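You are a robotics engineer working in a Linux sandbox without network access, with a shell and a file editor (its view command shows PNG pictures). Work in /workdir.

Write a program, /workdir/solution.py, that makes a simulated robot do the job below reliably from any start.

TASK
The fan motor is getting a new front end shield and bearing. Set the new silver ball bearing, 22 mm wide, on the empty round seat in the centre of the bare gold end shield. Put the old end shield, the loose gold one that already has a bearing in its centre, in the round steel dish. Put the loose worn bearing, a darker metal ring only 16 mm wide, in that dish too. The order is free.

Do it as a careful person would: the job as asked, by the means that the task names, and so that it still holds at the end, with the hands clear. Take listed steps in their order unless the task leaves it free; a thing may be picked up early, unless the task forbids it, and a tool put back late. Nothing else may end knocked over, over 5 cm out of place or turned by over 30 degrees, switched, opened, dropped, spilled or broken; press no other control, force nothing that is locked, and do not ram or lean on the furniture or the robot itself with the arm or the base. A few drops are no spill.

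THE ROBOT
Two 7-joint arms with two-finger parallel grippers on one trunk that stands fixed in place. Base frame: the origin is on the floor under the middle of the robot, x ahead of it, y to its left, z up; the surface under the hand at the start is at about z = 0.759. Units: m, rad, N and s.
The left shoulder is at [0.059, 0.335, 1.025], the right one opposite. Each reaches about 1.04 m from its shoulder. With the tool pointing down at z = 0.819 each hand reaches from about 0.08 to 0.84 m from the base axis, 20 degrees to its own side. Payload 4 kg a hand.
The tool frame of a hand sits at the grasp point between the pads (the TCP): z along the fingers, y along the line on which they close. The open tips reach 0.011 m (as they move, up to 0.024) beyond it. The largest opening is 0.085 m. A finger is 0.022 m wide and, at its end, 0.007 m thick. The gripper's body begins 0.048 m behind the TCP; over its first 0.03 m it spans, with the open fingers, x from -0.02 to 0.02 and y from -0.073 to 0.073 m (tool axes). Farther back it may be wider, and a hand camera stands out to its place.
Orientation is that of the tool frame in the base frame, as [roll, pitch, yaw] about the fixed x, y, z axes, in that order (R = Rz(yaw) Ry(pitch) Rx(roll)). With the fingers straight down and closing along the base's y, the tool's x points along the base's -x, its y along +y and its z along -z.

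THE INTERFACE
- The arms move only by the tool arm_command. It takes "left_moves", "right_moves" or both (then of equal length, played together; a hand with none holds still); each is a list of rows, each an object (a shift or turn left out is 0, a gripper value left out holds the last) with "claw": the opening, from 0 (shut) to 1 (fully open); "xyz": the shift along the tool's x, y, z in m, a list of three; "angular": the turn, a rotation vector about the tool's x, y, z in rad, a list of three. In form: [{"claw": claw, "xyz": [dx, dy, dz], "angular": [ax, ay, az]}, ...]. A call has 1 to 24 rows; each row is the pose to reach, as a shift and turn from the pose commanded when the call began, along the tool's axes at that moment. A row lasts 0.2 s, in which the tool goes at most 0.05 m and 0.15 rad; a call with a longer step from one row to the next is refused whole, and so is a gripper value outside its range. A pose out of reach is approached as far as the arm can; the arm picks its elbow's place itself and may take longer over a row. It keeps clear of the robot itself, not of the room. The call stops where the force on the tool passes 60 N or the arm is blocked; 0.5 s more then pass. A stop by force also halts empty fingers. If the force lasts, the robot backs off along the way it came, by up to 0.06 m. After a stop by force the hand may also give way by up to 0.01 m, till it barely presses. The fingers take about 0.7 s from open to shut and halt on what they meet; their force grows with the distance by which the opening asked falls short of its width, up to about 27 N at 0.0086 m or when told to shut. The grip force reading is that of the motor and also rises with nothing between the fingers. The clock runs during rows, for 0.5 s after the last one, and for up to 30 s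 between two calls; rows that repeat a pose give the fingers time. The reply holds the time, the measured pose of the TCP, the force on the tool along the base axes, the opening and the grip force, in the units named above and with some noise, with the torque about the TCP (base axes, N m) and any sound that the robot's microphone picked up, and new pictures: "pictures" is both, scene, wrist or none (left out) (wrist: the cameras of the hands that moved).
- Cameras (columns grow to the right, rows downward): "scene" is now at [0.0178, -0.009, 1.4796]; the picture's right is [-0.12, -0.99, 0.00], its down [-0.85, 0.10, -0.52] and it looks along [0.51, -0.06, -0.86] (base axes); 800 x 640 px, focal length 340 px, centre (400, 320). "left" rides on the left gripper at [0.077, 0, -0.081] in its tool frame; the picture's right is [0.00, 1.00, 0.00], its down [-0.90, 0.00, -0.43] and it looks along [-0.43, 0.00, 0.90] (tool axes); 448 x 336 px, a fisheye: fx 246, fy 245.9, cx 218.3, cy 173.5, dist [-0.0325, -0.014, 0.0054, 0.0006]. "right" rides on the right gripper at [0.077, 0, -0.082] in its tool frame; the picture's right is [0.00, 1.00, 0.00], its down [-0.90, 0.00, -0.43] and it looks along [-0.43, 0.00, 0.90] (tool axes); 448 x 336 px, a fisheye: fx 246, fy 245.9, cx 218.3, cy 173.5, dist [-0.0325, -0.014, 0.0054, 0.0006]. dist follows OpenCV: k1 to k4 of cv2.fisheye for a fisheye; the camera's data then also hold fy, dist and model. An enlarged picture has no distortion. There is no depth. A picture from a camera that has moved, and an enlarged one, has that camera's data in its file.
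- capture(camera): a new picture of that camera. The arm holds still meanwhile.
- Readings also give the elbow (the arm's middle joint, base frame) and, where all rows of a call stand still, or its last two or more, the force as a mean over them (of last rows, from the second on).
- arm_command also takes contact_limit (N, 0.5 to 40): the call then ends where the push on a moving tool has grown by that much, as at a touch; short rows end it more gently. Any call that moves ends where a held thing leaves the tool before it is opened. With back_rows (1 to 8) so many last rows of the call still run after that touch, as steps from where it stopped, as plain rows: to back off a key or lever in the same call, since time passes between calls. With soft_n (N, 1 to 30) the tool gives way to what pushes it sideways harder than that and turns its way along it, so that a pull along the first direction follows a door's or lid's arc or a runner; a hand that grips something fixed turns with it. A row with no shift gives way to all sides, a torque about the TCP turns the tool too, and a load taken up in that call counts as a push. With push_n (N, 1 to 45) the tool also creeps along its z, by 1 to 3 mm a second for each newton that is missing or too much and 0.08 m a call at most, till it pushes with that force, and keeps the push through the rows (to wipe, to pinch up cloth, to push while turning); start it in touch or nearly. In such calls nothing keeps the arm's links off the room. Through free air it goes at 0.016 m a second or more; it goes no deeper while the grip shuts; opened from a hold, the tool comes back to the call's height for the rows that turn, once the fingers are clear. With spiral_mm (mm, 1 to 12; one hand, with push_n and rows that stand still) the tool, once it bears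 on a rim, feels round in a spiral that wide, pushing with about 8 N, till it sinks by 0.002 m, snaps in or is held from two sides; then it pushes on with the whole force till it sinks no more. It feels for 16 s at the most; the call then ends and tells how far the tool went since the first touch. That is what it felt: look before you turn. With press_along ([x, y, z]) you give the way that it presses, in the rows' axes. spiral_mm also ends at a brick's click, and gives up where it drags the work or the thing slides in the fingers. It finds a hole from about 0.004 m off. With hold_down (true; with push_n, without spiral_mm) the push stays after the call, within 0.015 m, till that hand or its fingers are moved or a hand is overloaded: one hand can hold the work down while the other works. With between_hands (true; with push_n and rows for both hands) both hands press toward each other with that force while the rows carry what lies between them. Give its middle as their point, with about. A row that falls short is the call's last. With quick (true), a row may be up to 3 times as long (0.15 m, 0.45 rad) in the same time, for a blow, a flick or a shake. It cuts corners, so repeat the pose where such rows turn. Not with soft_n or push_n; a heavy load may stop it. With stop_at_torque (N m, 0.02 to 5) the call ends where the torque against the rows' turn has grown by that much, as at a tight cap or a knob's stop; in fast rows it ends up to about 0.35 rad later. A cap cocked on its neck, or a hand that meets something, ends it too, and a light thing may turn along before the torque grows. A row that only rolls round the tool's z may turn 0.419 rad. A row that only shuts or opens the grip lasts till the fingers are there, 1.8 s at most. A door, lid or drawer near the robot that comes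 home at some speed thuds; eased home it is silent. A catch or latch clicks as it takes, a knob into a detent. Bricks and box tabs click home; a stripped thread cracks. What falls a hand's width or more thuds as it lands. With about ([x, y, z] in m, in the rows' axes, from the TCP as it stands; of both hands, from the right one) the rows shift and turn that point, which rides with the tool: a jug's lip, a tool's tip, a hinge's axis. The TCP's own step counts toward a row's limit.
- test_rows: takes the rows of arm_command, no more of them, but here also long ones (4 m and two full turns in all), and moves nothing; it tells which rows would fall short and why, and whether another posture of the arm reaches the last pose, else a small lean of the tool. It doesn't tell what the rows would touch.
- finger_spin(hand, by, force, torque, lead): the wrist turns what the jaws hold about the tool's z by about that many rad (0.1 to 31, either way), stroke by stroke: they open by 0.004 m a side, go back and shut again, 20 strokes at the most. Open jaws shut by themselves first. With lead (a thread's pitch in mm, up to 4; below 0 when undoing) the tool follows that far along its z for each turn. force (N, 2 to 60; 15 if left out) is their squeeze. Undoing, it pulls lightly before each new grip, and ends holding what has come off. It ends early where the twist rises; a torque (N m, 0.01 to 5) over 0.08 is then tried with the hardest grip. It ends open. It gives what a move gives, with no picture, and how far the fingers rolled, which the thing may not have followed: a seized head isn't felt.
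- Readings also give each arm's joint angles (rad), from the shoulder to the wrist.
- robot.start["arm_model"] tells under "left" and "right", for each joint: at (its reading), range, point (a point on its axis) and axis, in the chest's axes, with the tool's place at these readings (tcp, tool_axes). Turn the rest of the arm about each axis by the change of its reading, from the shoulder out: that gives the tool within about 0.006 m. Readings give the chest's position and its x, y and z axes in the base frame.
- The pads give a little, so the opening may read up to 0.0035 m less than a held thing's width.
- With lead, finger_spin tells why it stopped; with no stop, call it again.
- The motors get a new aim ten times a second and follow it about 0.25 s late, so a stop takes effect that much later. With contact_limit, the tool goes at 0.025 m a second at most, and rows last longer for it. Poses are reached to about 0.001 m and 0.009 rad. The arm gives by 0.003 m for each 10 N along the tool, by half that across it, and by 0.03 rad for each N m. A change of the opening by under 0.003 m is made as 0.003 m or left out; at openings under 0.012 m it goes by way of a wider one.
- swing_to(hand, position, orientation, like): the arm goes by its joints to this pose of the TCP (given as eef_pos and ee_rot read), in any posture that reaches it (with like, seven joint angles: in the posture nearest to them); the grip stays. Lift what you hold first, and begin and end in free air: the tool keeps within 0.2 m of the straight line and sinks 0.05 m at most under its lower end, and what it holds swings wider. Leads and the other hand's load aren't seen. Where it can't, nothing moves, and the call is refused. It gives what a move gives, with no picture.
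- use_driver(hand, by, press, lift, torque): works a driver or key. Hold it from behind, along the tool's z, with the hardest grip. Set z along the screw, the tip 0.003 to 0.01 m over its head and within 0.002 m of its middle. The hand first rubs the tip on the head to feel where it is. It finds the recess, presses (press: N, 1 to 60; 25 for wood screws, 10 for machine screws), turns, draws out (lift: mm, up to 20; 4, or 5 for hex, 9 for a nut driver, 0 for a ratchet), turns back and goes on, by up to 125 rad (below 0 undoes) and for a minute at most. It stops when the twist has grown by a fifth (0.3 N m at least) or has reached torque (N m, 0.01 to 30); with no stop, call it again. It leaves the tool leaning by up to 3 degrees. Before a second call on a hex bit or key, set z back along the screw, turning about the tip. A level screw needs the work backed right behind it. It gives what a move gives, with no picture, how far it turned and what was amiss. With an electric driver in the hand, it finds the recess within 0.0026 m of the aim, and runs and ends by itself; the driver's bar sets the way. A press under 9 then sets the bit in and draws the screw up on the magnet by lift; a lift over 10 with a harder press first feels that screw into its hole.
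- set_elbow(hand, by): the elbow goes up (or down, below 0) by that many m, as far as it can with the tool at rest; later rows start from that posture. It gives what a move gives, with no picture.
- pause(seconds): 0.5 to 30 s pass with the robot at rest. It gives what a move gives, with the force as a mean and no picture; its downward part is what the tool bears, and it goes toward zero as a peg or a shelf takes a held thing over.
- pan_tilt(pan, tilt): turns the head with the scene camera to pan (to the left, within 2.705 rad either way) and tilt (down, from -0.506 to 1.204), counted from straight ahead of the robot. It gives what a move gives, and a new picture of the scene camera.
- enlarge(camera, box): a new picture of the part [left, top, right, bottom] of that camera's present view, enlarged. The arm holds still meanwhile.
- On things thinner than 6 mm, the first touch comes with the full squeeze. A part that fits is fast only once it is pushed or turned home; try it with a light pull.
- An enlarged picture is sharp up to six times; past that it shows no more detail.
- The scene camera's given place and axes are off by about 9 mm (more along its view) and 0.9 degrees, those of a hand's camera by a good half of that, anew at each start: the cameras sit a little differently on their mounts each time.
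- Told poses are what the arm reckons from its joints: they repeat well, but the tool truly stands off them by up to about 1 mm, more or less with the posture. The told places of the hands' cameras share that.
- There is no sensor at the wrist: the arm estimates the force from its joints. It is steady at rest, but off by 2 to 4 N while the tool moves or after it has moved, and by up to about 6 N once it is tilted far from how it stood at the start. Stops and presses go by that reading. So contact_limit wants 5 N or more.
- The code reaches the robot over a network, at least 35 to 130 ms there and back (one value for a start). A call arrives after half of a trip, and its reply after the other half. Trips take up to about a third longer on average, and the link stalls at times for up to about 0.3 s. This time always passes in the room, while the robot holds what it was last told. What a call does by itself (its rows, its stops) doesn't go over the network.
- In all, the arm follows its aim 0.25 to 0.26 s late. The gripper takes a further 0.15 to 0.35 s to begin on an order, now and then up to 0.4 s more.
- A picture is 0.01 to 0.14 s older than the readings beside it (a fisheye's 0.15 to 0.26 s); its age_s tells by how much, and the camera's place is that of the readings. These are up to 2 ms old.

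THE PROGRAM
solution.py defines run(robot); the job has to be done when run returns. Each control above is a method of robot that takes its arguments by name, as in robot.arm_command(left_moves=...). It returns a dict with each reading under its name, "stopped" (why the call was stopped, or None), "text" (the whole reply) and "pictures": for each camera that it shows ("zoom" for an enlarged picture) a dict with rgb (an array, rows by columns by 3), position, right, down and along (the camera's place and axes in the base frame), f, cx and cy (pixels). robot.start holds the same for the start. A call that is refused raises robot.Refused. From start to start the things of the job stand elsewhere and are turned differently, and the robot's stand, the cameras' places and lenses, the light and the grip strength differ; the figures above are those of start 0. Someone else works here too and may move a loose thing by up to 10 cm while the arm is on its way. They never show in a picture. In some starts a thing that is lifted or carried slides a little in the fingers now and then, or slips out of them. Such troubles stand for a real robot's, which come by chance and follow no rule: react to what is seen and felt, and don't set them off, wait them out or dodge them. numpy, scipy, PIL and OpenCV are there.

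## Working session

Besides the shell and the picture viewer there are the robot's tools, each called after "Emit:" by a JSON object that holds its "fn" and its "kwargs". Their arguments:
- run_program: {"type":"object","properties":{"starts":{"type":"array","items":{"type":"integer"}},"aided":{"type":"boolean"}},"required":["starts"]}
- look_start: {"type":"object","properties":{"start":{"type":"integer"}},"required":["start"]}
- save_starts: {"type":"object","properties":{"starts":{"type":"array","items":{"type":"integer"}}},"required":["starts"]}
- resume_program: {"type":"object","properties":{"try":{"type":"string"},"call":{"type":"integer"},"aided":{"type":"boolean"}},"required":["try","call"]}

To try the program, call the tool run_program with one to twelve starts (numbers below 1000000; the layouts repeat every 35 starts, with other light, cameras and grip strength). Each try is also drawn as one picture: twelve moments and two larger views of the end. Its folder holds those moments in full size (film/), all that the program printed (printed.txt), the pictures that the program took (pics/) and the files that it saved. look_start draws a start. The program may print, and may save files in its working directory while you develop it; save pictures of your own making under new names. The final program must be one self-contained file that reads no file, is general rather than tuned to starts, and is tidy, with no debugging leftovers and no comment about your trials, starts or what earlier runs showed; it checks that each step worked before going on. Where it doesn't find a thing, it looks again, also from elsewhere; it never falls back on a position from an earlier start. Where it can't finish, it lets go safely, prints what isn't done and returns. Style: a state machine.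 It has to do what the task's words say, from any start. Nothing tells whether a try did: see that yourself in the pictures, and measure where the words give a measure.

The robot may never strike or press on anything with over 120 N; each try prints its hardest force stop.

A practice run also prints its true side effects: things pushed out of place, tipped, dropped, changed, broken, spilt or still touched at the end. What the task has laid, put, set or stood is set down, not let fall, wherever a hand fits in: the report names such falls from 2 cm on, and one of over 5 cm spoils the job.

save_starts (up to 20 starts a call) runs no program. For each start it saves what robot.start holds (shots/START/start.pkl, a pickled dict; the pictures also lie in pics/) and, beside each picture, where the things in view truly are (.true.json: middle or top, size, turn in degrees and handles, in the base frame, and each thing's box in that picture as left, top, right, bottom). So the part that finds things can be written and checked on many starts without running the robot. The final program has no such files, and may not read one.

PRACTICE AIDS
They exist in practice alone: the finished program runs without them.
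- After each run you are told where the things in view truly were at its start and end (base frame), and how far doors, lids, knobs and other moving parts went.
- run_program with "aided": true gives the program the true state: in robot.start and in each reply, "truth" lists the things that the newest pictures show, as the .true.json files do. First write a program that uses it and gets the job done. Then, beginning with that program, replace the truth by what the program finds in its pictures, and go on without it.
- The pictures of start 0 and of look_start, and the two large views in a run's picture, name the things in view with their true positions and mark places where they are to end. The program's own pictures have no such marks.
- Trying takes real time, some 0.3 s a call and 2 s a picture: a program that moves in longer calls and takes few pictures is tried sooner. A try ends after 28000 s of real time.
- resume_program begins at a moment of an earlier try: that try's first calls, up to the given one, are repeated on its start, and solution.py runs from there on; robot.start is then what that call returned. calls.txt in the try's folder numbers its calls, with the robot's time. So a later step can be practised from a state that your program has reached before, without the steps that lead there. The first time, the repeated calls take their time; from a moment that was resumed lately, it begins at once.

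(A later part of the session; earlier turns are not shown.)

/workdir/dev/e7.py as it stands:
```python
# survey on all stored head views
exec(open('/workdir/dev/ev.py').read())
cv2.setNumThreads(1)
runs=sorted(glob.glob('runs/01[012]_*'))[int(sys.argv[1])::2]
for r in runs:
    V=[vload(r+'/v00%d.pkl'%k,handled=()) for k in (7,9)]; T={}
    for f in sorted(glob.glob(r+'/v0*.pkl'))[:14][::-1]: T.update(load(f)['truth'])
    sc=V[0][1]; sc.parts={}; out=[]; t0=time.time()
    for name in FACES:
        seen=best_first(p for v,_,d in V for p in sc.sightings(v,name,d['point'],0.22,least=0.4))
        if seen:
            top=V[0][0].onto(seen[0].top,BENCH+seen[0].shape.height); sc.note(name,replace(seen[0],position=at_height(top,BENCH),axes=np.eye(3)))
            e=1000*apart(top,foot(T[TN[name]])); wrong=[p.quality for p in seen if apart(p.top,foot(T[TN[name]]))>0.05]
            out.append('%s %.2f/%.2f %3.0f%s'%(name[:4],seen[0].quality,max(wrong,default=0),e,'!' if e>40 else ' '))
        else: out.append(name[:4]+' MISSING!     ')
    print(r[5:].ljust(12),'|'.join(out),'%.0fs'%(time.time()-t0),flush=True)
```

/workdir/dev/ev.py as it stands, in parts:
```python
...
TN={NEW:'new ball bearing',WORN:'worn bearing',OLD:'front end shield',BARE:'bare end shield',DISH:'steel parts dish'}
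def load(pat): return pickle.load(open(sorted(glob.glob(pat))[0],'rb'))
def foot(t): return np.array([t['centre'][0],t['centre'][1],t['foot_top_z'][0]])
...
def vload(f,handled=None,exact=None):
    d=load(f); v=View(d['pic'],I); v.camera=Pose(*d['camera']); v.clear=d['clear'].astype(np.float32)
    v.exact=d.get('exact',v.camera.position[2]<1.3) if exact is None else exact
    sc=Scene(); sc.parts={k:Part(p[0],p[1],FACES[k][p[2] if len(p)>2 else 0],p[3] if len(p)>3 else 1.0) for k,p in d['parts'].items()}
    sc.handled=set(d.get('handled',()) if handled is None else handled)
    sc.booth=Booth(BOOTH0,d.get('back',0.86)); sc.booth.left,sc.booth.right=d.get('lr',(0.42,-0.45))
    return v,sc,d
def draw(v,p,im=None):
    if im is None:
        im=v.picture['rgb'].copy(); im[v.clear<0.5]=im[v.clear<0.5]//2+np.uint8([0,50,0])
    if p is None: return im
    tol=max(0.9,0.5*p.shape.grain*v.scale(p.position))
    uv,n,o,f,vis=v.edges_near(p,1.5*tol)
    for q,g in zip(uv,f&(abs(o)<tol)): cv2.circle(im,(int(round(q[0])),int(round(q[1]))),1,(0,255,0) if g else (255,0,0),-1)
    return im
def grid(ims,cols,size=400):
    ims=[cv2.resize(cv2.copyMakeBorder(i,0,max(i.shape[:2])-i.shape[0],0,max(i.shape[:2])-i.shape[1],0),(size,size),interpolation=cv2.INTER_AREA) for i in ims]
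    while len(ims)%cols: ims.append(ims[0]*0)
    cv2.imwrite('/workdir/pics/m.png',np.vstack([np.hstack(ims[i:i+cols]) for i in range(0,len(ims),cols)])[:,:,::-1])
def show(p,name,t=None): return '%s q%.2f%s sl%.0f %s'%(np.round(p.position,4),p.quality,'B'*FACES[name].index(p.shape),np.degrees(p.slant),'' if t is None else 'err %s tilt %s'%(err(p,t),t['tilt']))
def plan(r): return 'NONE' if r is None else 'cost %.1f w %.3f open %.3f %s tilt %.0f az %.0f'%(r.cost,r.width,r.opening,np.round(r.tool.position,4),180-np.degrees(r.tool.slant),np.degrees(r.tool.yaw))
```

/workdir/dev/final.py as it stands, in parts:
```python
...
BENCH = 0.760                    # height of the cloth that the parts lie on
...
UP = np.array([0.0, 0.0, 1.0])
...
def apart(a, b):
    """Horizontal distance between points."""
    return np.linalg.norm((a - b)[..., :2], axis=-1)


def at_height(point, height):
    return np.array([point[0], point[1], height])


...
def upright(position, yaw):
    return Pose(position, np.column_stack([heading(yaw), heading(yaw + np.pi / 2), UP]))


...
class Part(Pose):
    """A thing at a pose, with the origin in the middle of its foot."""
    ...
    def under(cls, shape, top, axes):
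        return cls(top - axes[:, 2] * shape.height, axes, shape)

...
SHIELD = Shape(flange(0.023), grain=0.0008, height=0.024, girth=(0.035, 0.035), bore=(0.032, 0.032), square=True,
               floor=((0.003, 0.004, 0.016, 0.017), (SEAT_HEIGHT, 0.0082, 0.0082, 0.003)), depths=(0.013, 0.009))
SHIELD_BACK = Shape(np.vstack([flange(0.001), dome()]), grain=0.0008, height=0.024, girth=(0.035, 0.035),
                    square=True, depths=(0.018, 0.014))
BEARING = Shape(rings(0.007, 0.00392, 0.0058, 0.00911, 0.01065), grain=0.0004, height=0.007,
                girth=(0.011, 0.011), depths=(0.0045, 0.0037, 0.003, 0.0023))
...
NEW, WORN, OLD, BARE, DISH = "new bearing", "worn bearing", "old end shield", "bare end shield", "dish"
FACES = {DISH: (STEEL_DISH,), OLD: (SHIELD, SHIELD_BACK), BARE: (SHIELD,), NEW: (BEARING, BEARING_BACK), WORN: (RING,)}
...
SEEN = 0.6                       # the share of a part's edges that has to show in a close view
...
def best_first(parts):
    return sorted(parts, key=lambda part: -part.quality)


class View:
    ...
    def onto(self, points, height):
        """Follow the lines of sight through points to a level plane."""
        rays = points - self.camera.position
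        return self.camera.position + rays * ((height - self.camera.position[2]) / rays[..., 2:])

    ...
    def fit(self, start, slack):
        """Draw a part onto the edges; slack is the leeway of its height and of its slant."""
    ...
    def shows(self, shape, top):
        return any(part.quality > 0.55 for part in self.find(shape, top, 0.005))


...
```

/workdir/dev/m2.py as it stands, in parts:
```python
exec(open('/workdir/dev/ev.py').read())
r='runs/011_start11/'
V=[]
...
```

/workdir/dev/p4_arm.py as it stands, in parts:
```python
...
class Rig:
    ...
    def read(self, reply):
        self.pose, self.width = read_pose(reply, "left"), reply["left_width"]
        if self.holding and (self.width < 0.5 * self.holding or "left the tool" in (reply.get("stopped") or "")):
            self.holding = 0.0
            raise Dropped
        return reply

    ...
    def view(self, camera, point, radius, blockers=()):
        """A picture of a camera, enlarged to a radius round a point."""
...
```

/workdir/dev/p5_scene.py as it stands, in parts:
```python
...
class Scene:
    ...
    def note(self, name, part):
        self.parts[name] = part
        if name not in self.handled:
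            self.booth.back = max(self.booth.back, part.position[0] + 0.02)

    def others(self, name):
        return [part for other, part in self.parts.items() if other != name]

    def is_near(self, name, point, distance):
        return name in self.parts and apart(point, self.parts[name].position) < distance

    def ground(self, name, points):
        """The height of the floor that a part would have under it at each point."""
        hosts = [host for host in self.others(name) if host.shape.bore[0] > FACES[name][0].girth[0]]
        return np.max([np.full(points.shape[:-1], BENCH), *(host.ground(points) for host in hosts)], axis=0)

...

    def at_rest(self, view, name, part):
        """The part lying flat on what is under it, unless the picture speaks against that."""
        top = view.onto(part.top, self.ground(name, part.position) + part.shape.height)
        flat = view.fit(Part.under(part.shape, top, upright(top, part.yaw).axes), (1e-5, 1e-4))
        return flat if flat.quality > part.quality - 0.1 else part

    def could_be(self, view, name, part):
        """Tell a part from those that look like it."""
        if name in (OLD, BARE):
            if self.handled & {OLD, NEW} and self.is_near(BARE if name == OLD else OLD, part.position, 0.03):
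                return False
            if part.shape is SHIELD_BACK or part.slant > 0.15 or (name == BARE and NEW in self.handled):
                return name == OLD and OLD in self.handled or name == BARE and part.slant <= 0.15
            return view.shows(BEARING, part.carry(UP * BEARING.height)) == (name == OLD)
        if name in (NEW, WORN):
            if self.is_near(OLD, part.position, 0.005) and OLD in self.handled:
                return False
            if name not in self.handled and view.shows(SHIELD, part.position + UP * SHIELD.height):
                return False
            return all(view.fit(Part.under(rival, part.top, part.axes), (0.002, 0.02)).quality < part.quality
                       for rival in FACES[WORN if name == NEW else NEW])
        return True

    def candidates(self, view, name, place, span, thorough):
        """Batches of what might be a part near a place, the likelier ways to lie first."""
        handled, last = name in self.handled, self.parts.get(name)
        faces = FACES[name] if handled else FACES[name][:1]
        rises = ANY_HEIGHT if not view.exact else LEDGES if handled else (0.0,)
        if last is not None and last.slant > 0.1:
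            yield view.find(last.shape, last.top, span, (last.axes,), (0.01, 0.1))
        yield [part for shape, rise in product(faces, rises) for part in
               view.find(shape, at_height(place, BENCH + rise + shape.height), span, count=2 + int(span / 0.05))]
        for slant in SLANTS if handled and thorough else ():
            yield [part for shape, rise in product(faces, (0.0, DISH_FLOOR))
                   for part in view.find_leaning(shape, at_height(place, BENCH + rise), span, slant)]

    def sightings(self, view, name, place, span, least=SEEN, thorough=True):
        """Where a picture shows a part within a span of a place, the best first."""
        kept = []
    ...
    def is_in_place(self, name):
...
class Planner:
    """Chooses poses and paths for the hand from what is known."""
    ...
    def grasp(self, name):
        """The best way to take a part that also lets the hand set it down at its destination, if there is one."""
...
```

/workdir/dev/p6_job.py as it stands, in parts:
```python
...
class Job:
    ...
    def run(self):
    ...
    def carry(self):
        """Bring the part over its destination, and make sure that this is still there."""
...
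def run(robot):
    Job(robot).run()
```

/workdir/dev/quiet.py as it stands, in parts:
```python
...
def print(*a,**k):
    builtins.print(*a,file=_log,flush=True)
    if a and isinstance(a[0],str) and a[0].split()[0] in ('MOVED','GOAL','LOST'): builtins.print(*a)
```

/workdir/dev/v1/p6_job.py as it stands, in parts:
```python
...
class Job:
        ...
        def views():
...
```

```bash
cd /workdir; cat dev/p6_job.py; cat dev/trace.py; cat dev/build.sh; cat dev/inj.py
```

```text
# --------------------------------------------------------- the state machine

class State(Enum):
    PREPARE = auto()
    SURVEY = auto()
    CALIBRATE = auto()
    CHOOSE = auto()
    INSPECT = auto()
    GRASP = auto()
    CARRY = auto()
    SET_DOWN = auto()
    LAY_ASIDE = auto()
    SEARCH = auto()
    RECOVER = auto()
    LEAVE = auto()
    END = auto()


class Job:
    MOST_STEPS = 150
    MOST_TRIES = 10              # to take one part
    MOST_SEARCHES = 5            # for one part
    MOST_MISSES = 3              # of the floor under a held part
    CRUISE = BENCH + 0.085       # the empty hand travels with its TCP at least this high

    def __init__(self, robot):
        self.robot = robot
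        self.rig = Rig(robot)
        self.scene = Scene()
        self.planner = Planner(self.scene)
        self.name = None         # the part in work
        self.held = None         # that part in the tool frame
        self.origin = None       # where it was taken from
        self.misses = 0          # how often it has not come to rest since
        self.wanted = None       # the part that is missing
        self.checked = set()     # parts seen in their places since the hand last moved one
        self.given_up = {}       # parts, and why; likewise
        self.tries, self.searches = Counter(), Counter()

    def run(self):
        state = State.PREPARE
        for step in range(self.MOST_STEPS + 10):
            if step >= self.MOST_STEPS:
                state = State.LEAVE
            try:
                state = getattr(self, state.name.lower())()
            except Missing as missing:
                self.wanted = missing.args[0]
                state = State.LAY_ASIDE if self.rig.holding else State.SEARCH
            except Dropped:
                self.scene.note(self.name, Part(at_height(self.load().position, BENCH), shape=self.held.shape))
                state = State.RECOVER
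            except (Blocked, self.robot.Refused):
                self.planner.failures.append(self.rig.aim)
                state = State.RECOVER if self.scene.booth else State.SURVEY
            if state is State.END:
                break
        for name, host in DESTINATION.items():
            if name not in self.checked:
                reason = self.given_up.get(name, "too many steps")
                print(f"Not done: the {name} isn't seen in its place in the {host}: {reason}.")

    # Moving and looking

    def load(self):
        """The held part in the base frame."""
        return self.rig.pose @ self.held

    def doorway(self):
        return replace(Rig.PARKED, position=np.array([Rig.PARKED.position[0], self.scene.booth.left - 0.22, 0.99]))

    def travel(self, target, opening=FULL_OPENING):
        """Take the empty hand up, across and down to a pose."""
        here = self.rig.pose
        if apart(here.position, Rig.PARKED.position) < 0.03:
            here = self.doorway()
        level = max(here.position[2], target.position[2], self.CRUISE)
        self.rig.move(here.raised_to(level), target.raised_to(level), target, opening=opening)

    def park(self):
        if apart(self.rig.pose.position, Rig.PARKED.position) > 0.03:
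            self.travel(self.doorway())
            self.rig.move(Rig.PARKED)

    def head_views(self, pan):
        """Enlarged pictures of the booth's floor, each with the place that it shows."""
        self.park()
        self.rig.overview(pan)
        places = [np.array([0.72, self.scene.booth.across(share), BENCH]) for share in (0.27, 0.73)]
        return [(self.rig.view("scene", place, 0.22), place) for place in places]

    def look(self, name, span):
        """Measure a part from where the hand is; tell whether it shows near its last place."""
        last = self.scene.parts[name]
        view = self.rig.view("left", last.top, last.shape.radius + span, [self.load().hull()] if self.rig.holding else [])
        seen = self.scene.sightings(view, name, last.position, span)
        if seen:
            self.scene.note(name, seen[0])
        return bool(seen)

    def visit(self, name, sides=(0.0, 0.6)):
        """Go and measure a part from above."""
        last = self.scene.parts.get(name)
        for side in sides if last else ():
            self.travel(self.planner.vantage(last.top, self.rig.mount, 0.2 + 0.4 * last.shape.radius, side))
            if self.look(name, 0.04 if last.quality else 0.07):
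                return
        raise Missing(name)

    def measure_hold(self):
        """See how the part sits in the fingers; it may have slid."""
        load, slack = self.load(), (0.005, 0.1)
        view = self.rig.view("left", load.top, load.shape.radius + 0.012)
        seen = [view.fit(load, slack)]
        if seen[0].quality < WELL_SEEN:
            pivoted = [turn(angle * self.rig.pose.axes[:, 1]) @ load.axes for angle in (-0.4, -0.2, 0.0, 0.2, 0.4)]
            seen = best_first(seen + view.find(load.shape, load.top, 0.012, pivoted, slack, count=2))
        if seen[0].quality > 0.8 * SEEN:
            self.held = self.rig.pose.inverse() @ seen[0]

    def lift(self, toward, way=UP):
        """Raise the part, or the fingers that left it, over the things on the line to a point."""
        level = self.planner.level(self.name, np.linspace(self.load().position, toward, 20))
        self.rig.move(self.rig.pose.shifted(way * max(0.01, level - self.load().hull()[:, 2].min())), stride=0.012)

    def carry_to(self, tool):
        """Bring the held part over the place that it has with the tool at a pose."""
        here, there = self.load(), tool @ self.held
        path = self.planner.route(self.name, here.position, at_height(there.position, here.position[2]))
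        path[:, 2] = max(self.planner.level(self.name, path), here.position[2] - 0.002)
        count = int(np.clip(apart(here.position, there.position) / 0.017, 1, 20))
        spin = here.step_to(there)[1]
        stations = [Pose(path[round(k * (len(path) - 1) / count)], here.axes @ turn(spin * k / count))
                    for k in range(1, count + 1)]
        self.rig.move(*(station @ self.held.inverse() for station in stations))

    def put_on(self, spots):
        """Lower the part by feel onto one of some spots, and let go if it comes to rest where it should."""
        self.measure_hold()
        stance = self.planner.release(self.name, self.held, self.rig.holding, spots)
        self.carry_to(stance.tool)
        near = stance.tool.shifted(0.008 * UP)
        touched = self.rig.move(near, stride=0.005, touch=8)
        if not touched:
            self.rig.settle(near)
            touched = self.rig.move(stance.tool.shifted(-0.012 * UP), stride=0.002, touch=6)
        rests = touched and abs(self.rig.pose.position[2] - stance.tool.position[2]) < 0.004
        if rests or self.misses >= 2 * self.MOST_MISSES:
            self.scene.note(self.name, self.load())
            self.rig.holding = 0.0
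            self.rig.grip(stance.opening)
        else:
            self.misses += 1
            self.planner.failures.append(stance.tool)
        self.lift(self.load().position)

    # The states; each returns the next one

    def prepare(self):
        self.rig.make_ready()
        return State.SURVEY

    def survey(self):
        """Find the booth's walls and the parts, roughly, with the head camera."""
        self.scene.booth = Booth(self.rig.overview(0.0), back=0.7)
        views = self.head_views(0.0)
        for name in FACES:
            seen = best_first(part for view, place in views
                              for part in self.scene.sightings(view, name, place, 0.22, least=0.4))
            if seen:
                top = views[0][0].onto(seen[0].top, BENCH + seen[0].shape.height)
                self.scene.note(name, replace(seen[0], position=at_height(top, BENCH), axes=np.eye(3)))
        return State.CALIBRATE

    def calibrate(self):
        """Learn how the cameras sit on their mounts, from views of the new bearing."""
        if NEW not in self.scene.parts:
            raise Missing(NEW)
        rough, sightings = self.scene.parts[NEW], []
        for distance, side, tilt in ((0.27, 0.0, 0.25), (0.17, 0.6, 0.25), (0.17, -0.6, 0.25), (0.17, 0.0, 0.55)):
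            top, span = self.scene.parts[NEW].top, 0.025 if sightings else 0.05
            self.travel(self.planner.vantage(top, self.rig.mount, distance, side, tilt))
            view = self.rig.view("left", top, BEARING.radius + span)
            seen = best_first(part for rise in ANY_HEIGHT
                              for part in view.find(BEARING, top + UP * rise, span, slack=(0.03, 1e-4)))
            if not seen or seen[0].quality < SEEN or not self.scene.could_be(view, NEW, seen[0]):
                raise Missing(NEW)
            sightings.append((camera_pose(view.picture), view.camera.inverse().carry(seen[0].top)))
            correction, top, misfit = mount_correction(sightings)
            if misfit > 0.0006:
                raise Missing(NEW)
            self.rig.corrections["left"] = correction
            self.scene.parts[NEW] = replace(seen[0], position=at_height(top, BENCH))
        self.rig.calibrated = True
        shift = (self.scene.parts[NEW].position - rough.position) * [1, 1, 0]
        if np.linalg.norm(shift) < 0.04:
            self.rig.corrections["scene"] = Pose(shift @ camera_pose(self.rig.lenses["scene"]).axes)
            head = View(self.rig.lenses["scene"], self.rig.corrections["scene"])
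            self.scene.booth = Booth(head, self.scene.booth.back + shift[0])
            for name in set(self.scene.parts) - {NEW}:
                self.scene.parts[name] = self.scene.parts[name].shifted(shift)
        return State.CHOOSE

    def choose(self):
        """Go on with the part in work, then with any other that isn't yet seen in its place."""
        if not self.rig.calibrated and self.searches[NEW] <= self.MOST_SEARCHES and NEW not in self.given_up:
            return State.CALIBRATE
        for name in (self.name, *DESTINATION):
            if name and name not in self.checked and name not in self.given_up:
                self.name = name
                return State.INSPECT
        return State.LEAVE

    def inspect(self):
        """Measure the part and its destination; it is to be taken unless it lies there."""
        name, parts = self.name, self.scene.parts
        self.visit(DESTINATION[name])
        host = parts[DESTINATION[name]]
        if not (self.scene.is_near(name, host.position, host.shape.bore[0]) and self.look(name, 0.025)):
            self.visit(name)
        if self.scene.is_in_place(name):
            self.checked.add(name)
        elif self.tries[name] >= self.MOST_TRIES:
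            self.given_up[name] = "it could not be taken or would not stay"
        else:
            return State.GRASP
        return State.CHOOSE

    def grasp(self):
        """Come down along the fingers, look again just short of the part, and take it."""
        name, before = self.name, self.scene.parts[self.name]
        stance = self.planner.grasp(name)
        if stance is None:
            self.given_up[name] = "there is no room to take it"
            return State.CHOOSE
        self.tries[name] += 1
        back = stance.tool.axes[:, 2] / stance.tool.axes[2, 2]
        self.travel(stance.tool.shifted(0.06 * back), stance.opening)
        touched = self.rig.move(stance.tool.shifted((before.shape.height + 0.006) * back), stride=0.005, touch=8)
        if not touched:
            if not self.look(name, 0.012) or apart(self.scene.parts[name].top, before.top) > 0.005:
                self.rig.move(stance.tool.shifted(0.06 * back))
                return State.INSPECT
            stance.tool = stance.tool.shifted(self.scene.parts[name].top - before.top)
            touched = self.rig.move(stance.tool, stride=0.003, touch=8)
        self.scene.handled.add(name)
        if not touched:
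            self.rig.settle(stance.tool)
            self.rig.grip(0.0)
            if abs(self.rig.width - stance.width) < 0.004:
                return self.take_up(stance)
            self.rig.grip(stance.opening)
        self.planner.failures.append(stance.tool)
        self.rig.move(self.rig.pose.shifted(0.06 * back), stride=0.015)
        return State.INSPECT

    def take_up(self, stance):
        part = self.scene.parts[self.name]
        self.held, self.origin, self.misses = stance.tool.inverse() @ part, part.position, 0
        self.rig.holding = stance.width
        self.checked.clear()
        self.given_up.clear()
        self.lift(self.scene.parts[DESTINATION[self.name]].position, self.planner.way_out(self.name, stance, self.held))
        return State.CARRY

    def carry(self):
        """Bring the part over its destination, and make sure that this is still there."""
        name, host = self.name, DESTINATION[self.name]
        self.carry_to(self.planner.release(name, self.held, self.rig.holding, self.planner.spots(name)).tool)
        before = self.scene.parts[host].position
        if not (self.look(host, 0.02) or self.look(host, 0.12)):
            raise Missing(host)
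        return State.SET_DOWN if self.scene.is_near(host, before, 0.01) else State.CARRY

    def set_down(self):
        self.put_on(self.planner.spots(self.name))
        if not self.rig.holding:
            return State.CHOOSE
        return State.CARRY if self.misses < self.MOST_MISSES else State.LAY_ASIDE

    def lay_aside(self):
        """Free the hand, so that it can look at everything anew."""
        self.put_on(self.planner.free_spots(self.name, self.origin))
        if self.rig.holding:
            return State.LAY_ASIDE
        self.name = None
        return State.CHOOSE

    def search_views(self, name, last):
        """Pictures from more and more places, each with the place and the span that it shows."""
        around = [] if last is None else [last.position + [x, y, 0.0] for x, y in product((0.05, -0.05), repeat=2)]
        sweep = [np.array([x, self.scene.booth.across(share), BENCH])
                 for x, share in product((0.55, 0.7, 0.85, 0.42), (0.14, 0.38, 0.62, 0.86))]
        for places, pan in ((around, 0.0), (sweep, 0.15)):
            for place in (at_height(place, BENCH) for place in places):
                self.travel(self.planner.vantage(place, self.rig.mount, 0.3))
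                yield self.rig.view("left", place, 0.09 + FACES[name][0].radius), place, 0.09
            for view, place in self.head_views(pan):
                yield view, place, 0.22

    def search(self):
        """Look for a missing part, and check each lead from close by."""
        name = self.wanted
        self.searches[name] += 1
        last = self.scene.parts.pop(name, None)
        for view, place, span in self.search_views(name, last) if self.searches[name] <= self.MOST_SEARCHES else ():
            for lead in self.scene.sightings(view, name, place, span, least=0.45, thorough=view.exact)[:2]:
                self.scene.parts[name] = lead
                try:
                    self.visit(name, sides=(0.0,))
                    return State.CHOOSE
                except Missing:
                    del self.scene.parts[name]
        for part, host in DESTINATION.items():
            if name in (part, host):
                self.given_up[part] = f"the {name} was not found"
        return State.CHOOSE

    def recover(self):
        """After a slip or a collision: rise clear."""
        here = self.rig.pose
        if self.rig.holding:
            self.misses += 1
            self.lift(self.origin)
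            return State.LAY_ASIDE
        self.rig.move(here.raised_to(max(here.position[2] + 0.01, self.CRUISE)), stride=0.015)
        return State.CHOOSE

    def leave(self):
        """Let go of anything still held, and take the hand out of the booth."""
        if self.rig.holding:
            self.lay_aside()
            return State.LEAVE
        self.park()
        return State.END


def run(robot):
    Job(robot).run()


# ---- development tracing (not part of the final program)
import pickle, builtins
_log = open('log.txt', 'w')
def L(*a):
    builtins.print(*a, file=_log); _log.flush()
_TN={NEW:'new ball bearing',WORN:'worn bearing',OLD:'front end shield',BARE:'bare end shield',DISH:'steel parts dish'}
INJECT = {}
def _inject(s, f, kw):
    job = s.job; rig = job.rig
    plan = INJECT.get(s.key, {})
    if not rig.holding or 'left_moves' not in kw or not plan.get(job.name) or 'xyz' not in kw['left_moves'][0]: return f(**kw)
    d = plan[job.name][0]; host = job.scene.parts[DESTINATION[job.name]].position
    at = lambda r: (rig.pose @ Pose(np.array(r['xyz']), turn(r['angular'])) @ job.held).position
    rows = kw['left_moves']; prev = {'xyz': [0, 0, 0], 'angular': [0, 0, 0]}
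    for i, r in enumerate(rows):
        if apart(at(r), host) <= d and at(r)[2] > BENCH + 0.045:
            for u in np.linspace(0.1, 1, 10):
                q = {c: list(np.array(prev[c]) * (1 - u) + u * np.array(r[c])) for c in ('xyz', 'angular')}
                if apart(at(q), host) <= d: break
            plan[job.name].pop(0)
            f(left_moves=rows[:i] + [q]); f(left_moves=[{'claw': min(1, (rig.holding + 0.008) / 0.085)}] * 2)
            rep = f(left_moves=[{'claw': 0.0}] * 2); L('   INJECTED drop', job.name, d, np.round(at(q), 4)); _seq.append('[inj %.3f]' % d)
            return rep
        prev = r
    return f(**kw)
class _Proxy:
    def __init__(s, robot):
        s._r = robot; s.start = robot.start; s.Refused = robot.Refused; s.truth = {}; s.n = 0; s.t = 0; s.job = None
    def __getattr__(s, k):
        f = getattr(s._r, k)
        def g(**kw):
            s.n += 1
            try: rep = _inject(s, f, kw) if k == 'arm_command' and INJECT else f(**kw)
            except s._r.Refused as e:
                L('   REFUSED', k, str(e)[:200]); builtins.print('REFUSED', k, str(e)[:100]); raise
            for t in rep.get('truth') or []: s.truth[t['name']] = t
            s.t = rep.get('t', s.t); s.rep = rep
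            if k in ('arm_command', 'swing_to'):
                L('   #%d t%.1f' % (s.n, s.t), k[:3], len(kw.get('left_moves', [])), kw.get('contact_limit', ''), np.round(rep['left_eef_pos'], 4), 'rot', np.round(rep['left_ee_rot'][1:], 2), 'w', rep['left_width'], 'f', np.round(rep['left_ft_force']), 'q6 %.2f' % rep['left_joint angles'][5], 'el', np.round(rep['left_elbow'], 2), str(rep['stopped'] or '')[:110])
            return rep
        return g
def _wrap(cls, name, after):
    f = getattr(cls, name)
    def g(self, *a, **k):
        r = f(self, *a, **k); after(self, r, *a, **k); return r
    setattr(cls, name, g)
def _err(name, pose):
    t = _P.truth.get(_TN[name])
    if not t: return ''
    return 'err %s tilt %s' % (np.round(1000 * (pose.carry(UP * FACES[name][0].height / 2) - [t['centre'][0], t['centre'][1], np.mean(t['foot_top_z'])]), 1), t.get('tilt'))
def _view(self, v, camera, point, radius, blockers=()):
    pickle.dump({'pic': v.picture, 'camera': (v.camera.position, v.camera.axes), 'clear': v.clear.astype(bool), 'truth': _P.truth, 'point': point,
                 'exact': v.exact, 'handled': set(_P.job.scene.handled), 'back': _P.job.scene.booth.back, 'lr': (_P.job.scene.booth.left, _P.job.scene.booth.right),
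                 'parts': {k: (p.position, p.axes, FACES[k].index(p.shape), p.quality) for k, p in _P.job.scene.parts.items()}}, open('v%03d.pkl' % _P.n, 'wb'))
    L('   view v%03d' % _P.n, camera, np.round(point, 3), round(radius, 3))
_wrap(Rig, 'view', _view)
_wrap(Scene, 'sightings', lambda s, r, view, name, *a, **k: L('   see', name, *['%s q%.2f%s sl%.0f %s' % (np.round(p.position, 4), p.quality, 'B' * FACES[name].index(p.shape), np.degrees(p.slant), _err(name, p)) for p in r[:2]]))
_wrap(Planner, 'grasp', lambda s, r, name: L('   grasp plan NONE') if r is None else L('   grasp plan', name, 'w %.3f' % r.width, 'cost %.1f' % r.cost, 'open %.3f' % r.opening, np.round(r.tool.position, 4), 'tilt %.0f az %.0f' % (180 - np.degrees(r.tool.slant), np.degrees(r.tool.yaw))))
_wrap(Planner, 'release', lambda s, r, name, *a: L('   release plan', name, 'cost %.1f' % r.cost, 'open %.3f' % r.opening, np.round(r.tool.position, 4), 'tilt %.0f az %.0f' % (180 - np.degrees(r.tool.slant), np.degrees(r.tool.yaw))))
_wrap(Job, 'measure_hold', lambda s, r: L('   hold', np.round(s.held.position * 1000, 1), 'q%.2f' % s.held.quality, 'slant %.1f' % np.degrees((s.rig.pose @ s.held).slant), _err(s.name, s.rig.pose @ s.held)))
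_mc = mount_correction
def mount_correction(sightings):
    r = _mc(sightings); L('   mount', np.round(r[0].position * 1000, 1), np.round(np.degrees(Rotation.from_matrix(r[0].axes).as_rotvec()), 2), 'misfit %.2f' % (r[2] * 1000), _err(NEW, Pose(r[1] - 0.007 * UP))); return r
_seq = []
def _state(name):
    f = getattr(Job, name)
    def g(self):
        L('==', name.upper(), self.name, 't%.0f' % _P.t, '#%d' % _P.n)
        if name in ('grasp', 'search', 'lay_aside', 'calibrate'): _seq.append(name[:3] + ':' + str(self.wanted if name == 'search' else self.name)[:3])
        try: return f(self)
        except Exception as e:
            L('   !!', type(e).__name__, e.args); _seq.append('%s(%s#%d)' % (type(e).__name__, name, _P.n)); raise
    setattr(Job, name, g)
for _s in State:
    if _s is not State.END: _state(_s.name.lower())
def run(robot):
    global _P
    _P = _Proxy(robot); job = _P.job = Job(_P)
    _P.key = _KEYS.get(tuple(np.round(robot.start['left_eef_pos'], 3)))
    job.run()
    L('booth', job.scene.booth.left, job.scene.booth.right, job.scene.booth.back)
    p = job.scene.parts
    builtins.print(' '.join(_seq[:40]), 't%.0f' % _P.t, 'seat off %.1f' % (1000 * apart(p[NEW].position, p[BARE].position)) if NEW in p and BARE in p else '')
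#!/bin/bash
# build.sh [final]
cd /workdir; cat dev/p1_head.py dev/p2_vision.py dev/p3_hand.py dev/p4_arm.py dev/p5_scene.py dev/p6_job.py > dev/final.py
if [ "$1" = final ]; then cp dev/final.py solution.py; else cat dev/final.py dev/trace.py dev/keys.py $2 > solution.py; fi
python3 -c "import ast;ast.parse(open('solution.py').read())"; wc -l dev/final.py
INJECT = {
 10: {WORN: [0.090], OLD: [0.135], NEW: [0.058]},
 11: {WORN: [0.081], OLD: [0.105], NEW: [0.045]},
 12: {WORN: [0.073], OLD: [0.085], NEW: [0.034]},
 13: {WORN: [0.062], OLD: [0.070], NEW: [0.022]},
 14: {WORN: [0.24], OLD: [0.050], NEW: [0.012]},
 18: {WORN: [0.02], OLD: [0.025], NEW: [0.003]},
}
```

```bash
cd /workdir; kill -- -$(cat /tmp/bash_jobs.1000/642cdacb08dd/pid); sleep 1; cat > dev/e8.py <<'EOF'
exec(open('/workdir/dev/ev.py').read())
import cProfile,pstats
cv2.setNumThreads(1)
def go(r):
    V=[vload(r+'/v00%d.pkl'%k,handled=()) for k in (7,9)]; T={}
    for f in sorted(glob.glob(r+'/v0*.pkl'))[:14][::-1]: T.update(load(f)['truth'])
    sc=V[0][1]; sc.parts={}
    for name in FACES:
        t0=time.time()
        seen=best_first(p for v,_,d in V for p in sc.sightings(v,name,d['point'],0.22,least=0.4))
        print(name,'%.1fs'%(time.time()-t0),[(np.round(p.position,3).tolist(),round(p.quality,2)) for p in seen[:5]],'true',np.round(foot(T[TN[name]]),3))
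        top=V[0][0].onto(seen[0].top,BENCH+seen[0].shape.height); sc.note(name,replace(seen[0],position=at_height(top,BENCH),axes=np.eye(3)))
cProfile.run("go(glob.glob('runs/012_start22')[0])",'/tmp/prof')
pstats.Stats('/tmp/prof').sort_stats('tottime').print_stats(10)
go(glob.glob('runs/012_start26')[0])
EOF
python3 dev/e8.py | cut -c1-330
```

```text
dish 1.0s [([0.646, -0.23, 0.732], np.float64(0.83))] true [ 0.645 -0.227  0.76 ]
old end shield 14.8s [([0.785, 0.048, 0.734], np.float64(0.59)), ([0.782, 0.047, 0.736], np.float64(0.52))] true [0.79  0.051 0.76 ]
bare end shield 17.3s [([0.646, 0.027, 0.731], np.float64(1.0)), ([0.646, 0.026, 0.731], np.float64(0.98))] true [0.645 0.03  0.76 ]
new bearing 4.8s [([0.773, 0.047, 0.747], np.float64(0.73)), ([0.773, 0.047, 0.747], np.float64(0.73)), ([0.761, 0.046, 0.759], np.float64(0.68)), ([0.645, 0.131, 0.76], np.float64(0.66)), ([0.757, 0.046, 0.763], np.float64(0.66))] true [0.67  0.141 0.76 ]
worn bearing 6.7s [([0.748, 0.045, 0.773], np.float64(0.76)), ([0.624, 0.127, 0.787], np.float64(0.71)), ([0.77, 0.136, 0.735], np.float64(0.7)), ([0.735, 0.044, 0.786], np.float64(0.69)), ([0.753, 0.046, 0.768], np.float64(0.62))] true [0.777 0.142 0.76 ]
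Fri Dec 25 17:41:47 2026    /tmp/prof

         2434033 function calls (2400466 primitive calls) in 44.644 seconds

   Ordered by: internal time
   List reduced from 339 to 10 due to restriction <10>

   ncalls  tottime  percall  cumtime  percall filename:lineno(function)
     1348   30.920    0.023   30.920    0.023 {filter2D}
    40515    2.819    0.000    2.819    0.000 {method 'reduce' of 'numpy.ufunc' objects}
    13784    1.421    0.000    1.421    0.000 {remap}
       86    1.005    0.012    7.407    0.086 <string>:260(edge_field)
    33352    0.918    0.000    1.766    0.000 <string>:205(pixels)
    33352    0.884    0.000    2.650    0.000 <string>:248(project)
     4948    0.696    0.000    0.696    0.000 {method 'argmax' of 'numpy.ndarray' objects}
     4536    0.632    0.000    1.710    0.000 <string>:293(edges_near)
      504    0.472    0.001    4.105    0.008 <string>:313(fit)


dish 0.8s [([0.613, -0.184, 0.751], np.float64(0.88))] true [ 0.615 -0.17   0.76 ]
old end shield 12.7s [([0.741, 0.037, 0.746], np.float64(0.69)), ([0.741, 0.037, 0.746], np.float64(0.66))] true [0.74  0.051 0.76 ]
bare end shield 12.4s [([0.59, 0.027, 0.747], np.float64(1.0)), ([0.59, 0.027, 0.747], np.float64(1.0))] true [0.589 0.041 0.76 ]
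new bearing 4.0s [([0.591, 0.117, 0.76], np.float64(0.8)), ([0.725, 0.036, 0.763], np.float64(0.74)), ([0.721, 0.036, 0.767], np.float64(0.71))] true [0.601 0.134 0.76 ]
worn bearing 5.3s [([0.705, 0.035, 0.785], np.float64(0.69)), ([0.712, 0.125, 0.76], np.float64(0.68)), ([0.705, 0.035, 0.785], np.float64(0.68)), ([0.717, 0.035, 0.773], np.float64(0.63)), ([0.823, 0.191, 0.76], np.float64(0.62))] true [0.727 0.142 0.76 ]
```

```bash
cd /workdir; python3 - <<'EOF'
import re
p='dev/p5_scene.py'; s=open(p).read()
a=s.index("    def at_rest(self"); b=s.index("    def candidates(self")
s=s[:a]+'''    def at_rest(self, view, name, part):
        """The part lying flat on what is under it, unless an exact view speaks against that."""
        top = view.onto(part.top, self.ground(name, part.position) + part.shape.height)
        flat = replace(part, position=top - UP * part.shape.height, axes=upright(top, part.yaw).axes)
        if view.exact:
            flat = view.fit(flat, (1e-5, 1e-4))
        return flat if flat.quality > part.quality - 0.1 else part

    def is_that_shield(self, view, name, part):
        """The old end shield is the one with a bearing, as long as nothing has been moved."""
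        if self.handled & {OLD, NEW} and self.is_near(BARE if name == OLD else OLD, part.position, 0.03):
            return False
        if part.shape is SHIELD_BACK or part.slant > 0.15:
            return name in self.handled
        if name == BARE and NEW in self.handled:
            return True
        return view.shows(BEARING, part.carry(UP * BEARING.height)) == (name == OLD)

    def is_that_bearing(self, view, name, part):
        """It is neither the bearing in the old end shield nor the other loose one."""
        if self.is_near(OLD, part.position, 0.005):
            return False
        if name not in self.handled and view.shows(SHIELD, part.position + UP * SHIELD.height):
            return False
        return all(view.fit(Part.under(rival, part.top, part.axes), (0.002, 0.02)).quality < part.quality
                   for rival in FACES[WORN if name == NEW else NEW])

    def could_be(self, view, name, part):
        """Tell a part from those that look like it, and from details of larger ones."""
        larger = [other for other in self.others(name) if other.shape.radius > part.shape.radius]
        if name not in self.handled and any(
                apart(view.onto(part.top, other.top[2]), other.position) < other.shape.girth[1] for other in larger):
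            return False
        if name in (OLD, BARE):
            return self.is_that_shield(view, name, part)
        return name == DISH or self.is_that_bearing(view, name, part)

'''+s[b:]
open(p,'w').write(s)
p='dev/p6_job.py'; s=open(p).read()
s=s.replace('''                top = views[0][0].onto(seen[0].top, BENCH + seen[0].shape.height)
                self.scene.note(name, replace(seen[0], position=at_height(top, BENCH), axes=np.eye(3)))
''','''                self.scene.note(name, seen[0])
''')
open(p,'w').write(s)
p='dev/e7.py'; s=open(p).read()
s=s.replace("top=V[0][0].onto(seen[0].top,BENCH+seen[0].shape.height); sc.note(name,replace(seen[0],position=at_height(top,BENCH),axes=np.eye(3)))","top=seen[0].top; sc.note(name,seen[0])")
s=s.replace("runs=sorted(glob.glob('runs/01[012]_*'))[int(sys.argv[1])::2]","runs=[r for r in sorted(glob.glob('runs/01[012]_*')) if not sys.argv[2:] or r.split('start')[1] in sys.argv[2:]][int(sys.argv[1])::2]")
open(p,'w').write(s)
p='dev/trace.py'; s=open(p).read()
s=s.replace("at(r)[2] > BENCH + 0.045","at(r)[2] > BENCH + 0.033")
open(p,'w').write(s)
EOF
dev/build.sh dev; (python3 dev/e7.py 0 22 26 10 23 1 27 29 30 31 32 > /tmp/a.txt & python3 dev/e7.py 1 22 26 10 23 1 27 29 30 31 32 > /tmp/b.txt; wait); cat /tmp/a.txt /tmp/b.txt
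```

```text
1199 dev/final.py
010_start1   dish 0.86/0.00  37 |old  0.68/0.00  39 |bare 0.95/0.00  35 |new  0.78/0.00  35 |worn 0.72/0.43  37  32s
012_start22  dish 0.83/0.00  24 |old  0.59/0.00  31 |bare 1.00/0.00  23 |new  0.71/0.00  26 |worn 0.70/0.49  33  30s
012_start26  dish 0.88/0.00  14 |old  0.69/0.00  19 |bare 1.00/0.00  17 |new  0.81/0.00  20 |worn 0.77/0.61  22  31s
012_start30  dish 0.88/0.00  17 |old  0.70/0.00  12 |bare 1.00/0.00  11 |new  0.81/0.00  10 |worn 0.87/0.54  11  31s
011_start10  dish 0.84/0.00   7 |old  0.57/0.00   9 |bare 0.91/0.00   8 |new  0.78/0.44   9 |worn 0.73/0.47  10  32s
012_start23  dish 0.87/0.00  14 |old  0.66/0.00  12 |bare 1.00/0.00  11 |new  0.78/0.00  11 |worn 0.76/0.52  11  31s
012_start29  dish 0.86/0.00  25 |old  0.58/0.00  28 |bare 0.98/0.00  24 |new  0.81/0.00  25 |worn 0.73/0.50  28  31s
012_start32  dish 0.86/0.00  10 |old  0.69/0.00   8 |bare 0.98/0.00   6 |new  0.76/0.00   5 |worn 0.74/0.51   8  31s
```

```bash
cd /workdir; cat > dev/e9.py <<'EOF'
exec(open('/workdir/dev/ev.py').read())
cv2.setNumThreads(1)
ALL=(WORN,OLD,NEW)
C=[('011_start11',42,WORN),('011_start11',142,OLD),('011_start11',154,OLD),('011_start11',157,OLD),('011_start11',170,OLD),('011_start11',173,OLD),
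('011_start11',230,NEW),('011_start11',234,NEW),('011_start11',247,NEW),('011_start11',256,NEW),('011_start12',66,OLD),('011_start12',247,NEW),
('011_start13',61,OLD),('011_start13',64,OLD),('011_start13',168,NEW),('011_start13',172,NEW),('011_start18',62,OLD),('012_start32',115,NEW),('012_start32',119,NEW),('012_start32',128,NEW)]
ims=[]
for r,k,name in C[int(sys.argv[1])::2]:
    f='runs/%s/v%03d.pkl'%(r,k)
    if not glob.glob(f): print(f,'none'); continue
    v,sc,d=vload(f,handled=ALL[:ALL.index(name)+1]); t=d['truth'][TN[name]]
    span=min(0.09,max(0.025,apart(d['point'],foot(t))+0.015))
    sc.parts.pop(name,None)
    t0=time.time(); seen=sc.sightings(v,name,at_height(d['point'],BENCH),span,least=0.45); t1=time.time()
    out='%s %d %s span %.3f %.0fs: '%(r,k,name,span,t1-t0)+(' || '.join(show(p,name,t) for p in seen[:2]) or 'NOT SEEN tilt %s'%t['tilt'])
    if seen:
        sc.parts[name]=seen[0]; g=Planner(sc).grasp(name); out+='\n      inplace %s plan %s %.0fs'%(sc.is_in_place(name),plan(g),time.time()-t1)
    print(out,flush=True); ims.append(draw(v,seen[0] if seen else None))
pickle.dump(ims,open('/tmp/ims%s.pkl'%sys.argv[1],'wb'))
EOF
(python3 dev/e9.py 0 > /tmp/a.txt 2>&1 & python3 dev/e9.py 1 > /tmp/b.txt 2>&1; wait); cat /tmp/a.txt /tmp/b.txt; python3 -c "
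exec(open('/workdir/dev/ev.py').read())
grid(pickle.load(open('/tmp/ims0.pkl','rb'))+pickle.load(open('/tmp/ims1.pkl','rb')),5,330)"
```

```text
011_start11 42 worn bearing span 0.025 0s: [ 0.665  -0.1687  0.76  ] q0.91 sl0 err [-1.  -0.7  0. ] tilt 180
      inplace False plan cost 96.6 w 0.016 open 0.030 [ 0.6666 -0.1556  0.784 ] tilt 33 az -97 4s
011_start11 154 old end shield span 0.042 1s: [ 0.5372 -0.0327  0.76  ] q0.91B sl0 err [ 0.2 -0.7 -0. ] tilt 180
      inplace False plan cost 6.0 w 0.070 open 0.085 [ 0.534  -0.0342  0.7818] tilt 13 az 26 0s
011_start11 170 old end shield span 0.090 23s: NOT SEEN tilt 180
011_start11 230 new bearing span 0.039 1s: [0.5892 0.0986 0.76  ] q0.90B sl0 err [-0.8 -0.4  0. ] tilt 180 || [0.5942 0.0421 0.8067] q0.59B sl0 err [  4.2 -56.9  46.7] tilt 180
      inplace False plan cost 6.0 w 0.022 open 0.036 [0.5887 0.0994 0.7864] tilt 2 az -58 2s
011_start11 247 new bearing span 0.026 0s: [0.5995 0.0993 0.76  ] q0.99B sl0 err [-0.5 -0.7  0. ] tilt 180
      inplace False plan cost 6.5 w 0.022 open 0.036 [0.599  0.1002 0.7864] tilt 2 az -58 2s
011_start12 66 old end shield span 0.052 2s: [ 0.7926 -0.077   0.76  ] q0.84 sl0 err [-0.4  0.  -0. ] tilt 0
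      inplace False plan cost 20.3 w 0.005 open 0.023 [ 0.8077 -0.0467  0.7983] tilt 30 az -39 1s
011_start13 61 old end shield span 0.025 14s: [ 0.6656 -0.1225  0.8022] q0.73 sl0 err [0.6 0.4 0.2] tilt 0
      inplace False plan cost 0.7 w 0.070 open 0.085 [ 0.6629 -0.1203  0.8289] tilt 13 az -41 1s
011_start13 168 new bearing span 0.025 1s: [0.5996 0.0508 0.7625] q0.84 sl5 err [ 0.6  1.1 -3.5] tilt 15
      inplace False plan cost 33.6 w 0.022 open 0.036 [0.6003 0.0535 0.791 ] tilt 6 az -5 8s
011_start18 62 old end shield span 0.025 13s: [ 0.723  -0.1482  0.7794] q0.77 sl9 err [ 0.6 -0.3 -0.3] tilt 10
      inplace False plan cost 17.3 w 0.005 open 0.023 [ 0.7025 -0.1678  0.8184] tilt 27 az -32 1s
012_start32 119 new bearing span 0.025 1s: [0.6569 0.0979 0.7679] q1.00 sl3 err [ 1.1  0.9 -0.1] tilt 3
      inplace False plan cost 8.9 w 0.022 open 0.036 [0.6573 0.098  0.7943] tilt 1 az -22 2s
011_start11 142 old end shield span 0.090 20s: NOT SEEN tilt 180
011_start11 157 old end shield span 0.090 24s: NOT SEEN tilt 180
011_start11 173 old end shield span 0.065 2s: [ 0.5373 -0.0326  0.76  ] q0.91B sl0 err [ 0.3 -0.6 -0. ] tilt 180
      inplace False plan cost 6.0 w 0.070 open 0.085 [ 0.5341 -0.0341  0.7818] tilt 13 az 25 0s
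011_start11 234 new bearing span 0.025 3s: [0.589 0.099 0.76 ] q0.77B sl0 err [-1. -0.  0.] tilt 180
      inplace False plan cost 6.0 w 0.022 open 0.036 [0.5885 0.0998 0.7864] tilt 2 az -58 2s
011_start11 256 new bearing span 0.025 0s: [0.5995 0.0997 0.76  ] q0.91B sl0 err [-0.5 -0.3  0. ] tilt 180
      inplace False plan cost 6.0 w 0.022 open 0.036 [0.599  0.1005 0.7864] tilt 2 az -58 2s
011_start12 247 new bearing span 0.025 0s: [0.6992 0.0619 0.7839] q0.93 sl0 err [-0.8 -0.1 -0.1] tilt 0
      inplace False plan cost 3.0 w 0.022 open 0.036 [0.6984 0.0622 0.8103] tilt 2 az -23 2s
011_start13 64 old end shield span 0.025 1s: [ 0.666  -0.1227  0.8017] q0.88 sl1 err [ 0.9  0.3 -0.3] tilt 0
      inplace False plan cost 0.7 w 0.070 open 0.085 [ 0.6631 -0.1204  0.8285] tilt 13 az -41 1s
011_start13 172 new bearing span 0.025 1s: [0.5989 0.0496 0.7658] q0.93 sl15 err [ 0.1  0.5 -0.3] tilt 15 || [0.6051 0.0396 0.7851] q0.65B sl9 err [  6.5 -10.1  19.1] tilt 15
      inplace False plan cost 15.0 w 0.022 open 0.036 [0.6028 0.0566 0.7923] tilt 19 az -1 4s
012_start32 115 new bearing span 0.025 0s: [0.6573 0.0974 0.7672] q1.00 sl0 err [ 1.3  0.4 -0.8] tilt 3
      inplace False plan cost 10.1 w 0.022 open 0.036 [0.6577 0.0972 0.7936] tilt 1 az -22 2s
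012_start32 128 new bearing span 0.025 3s: NOT SEEN tilt 3
```

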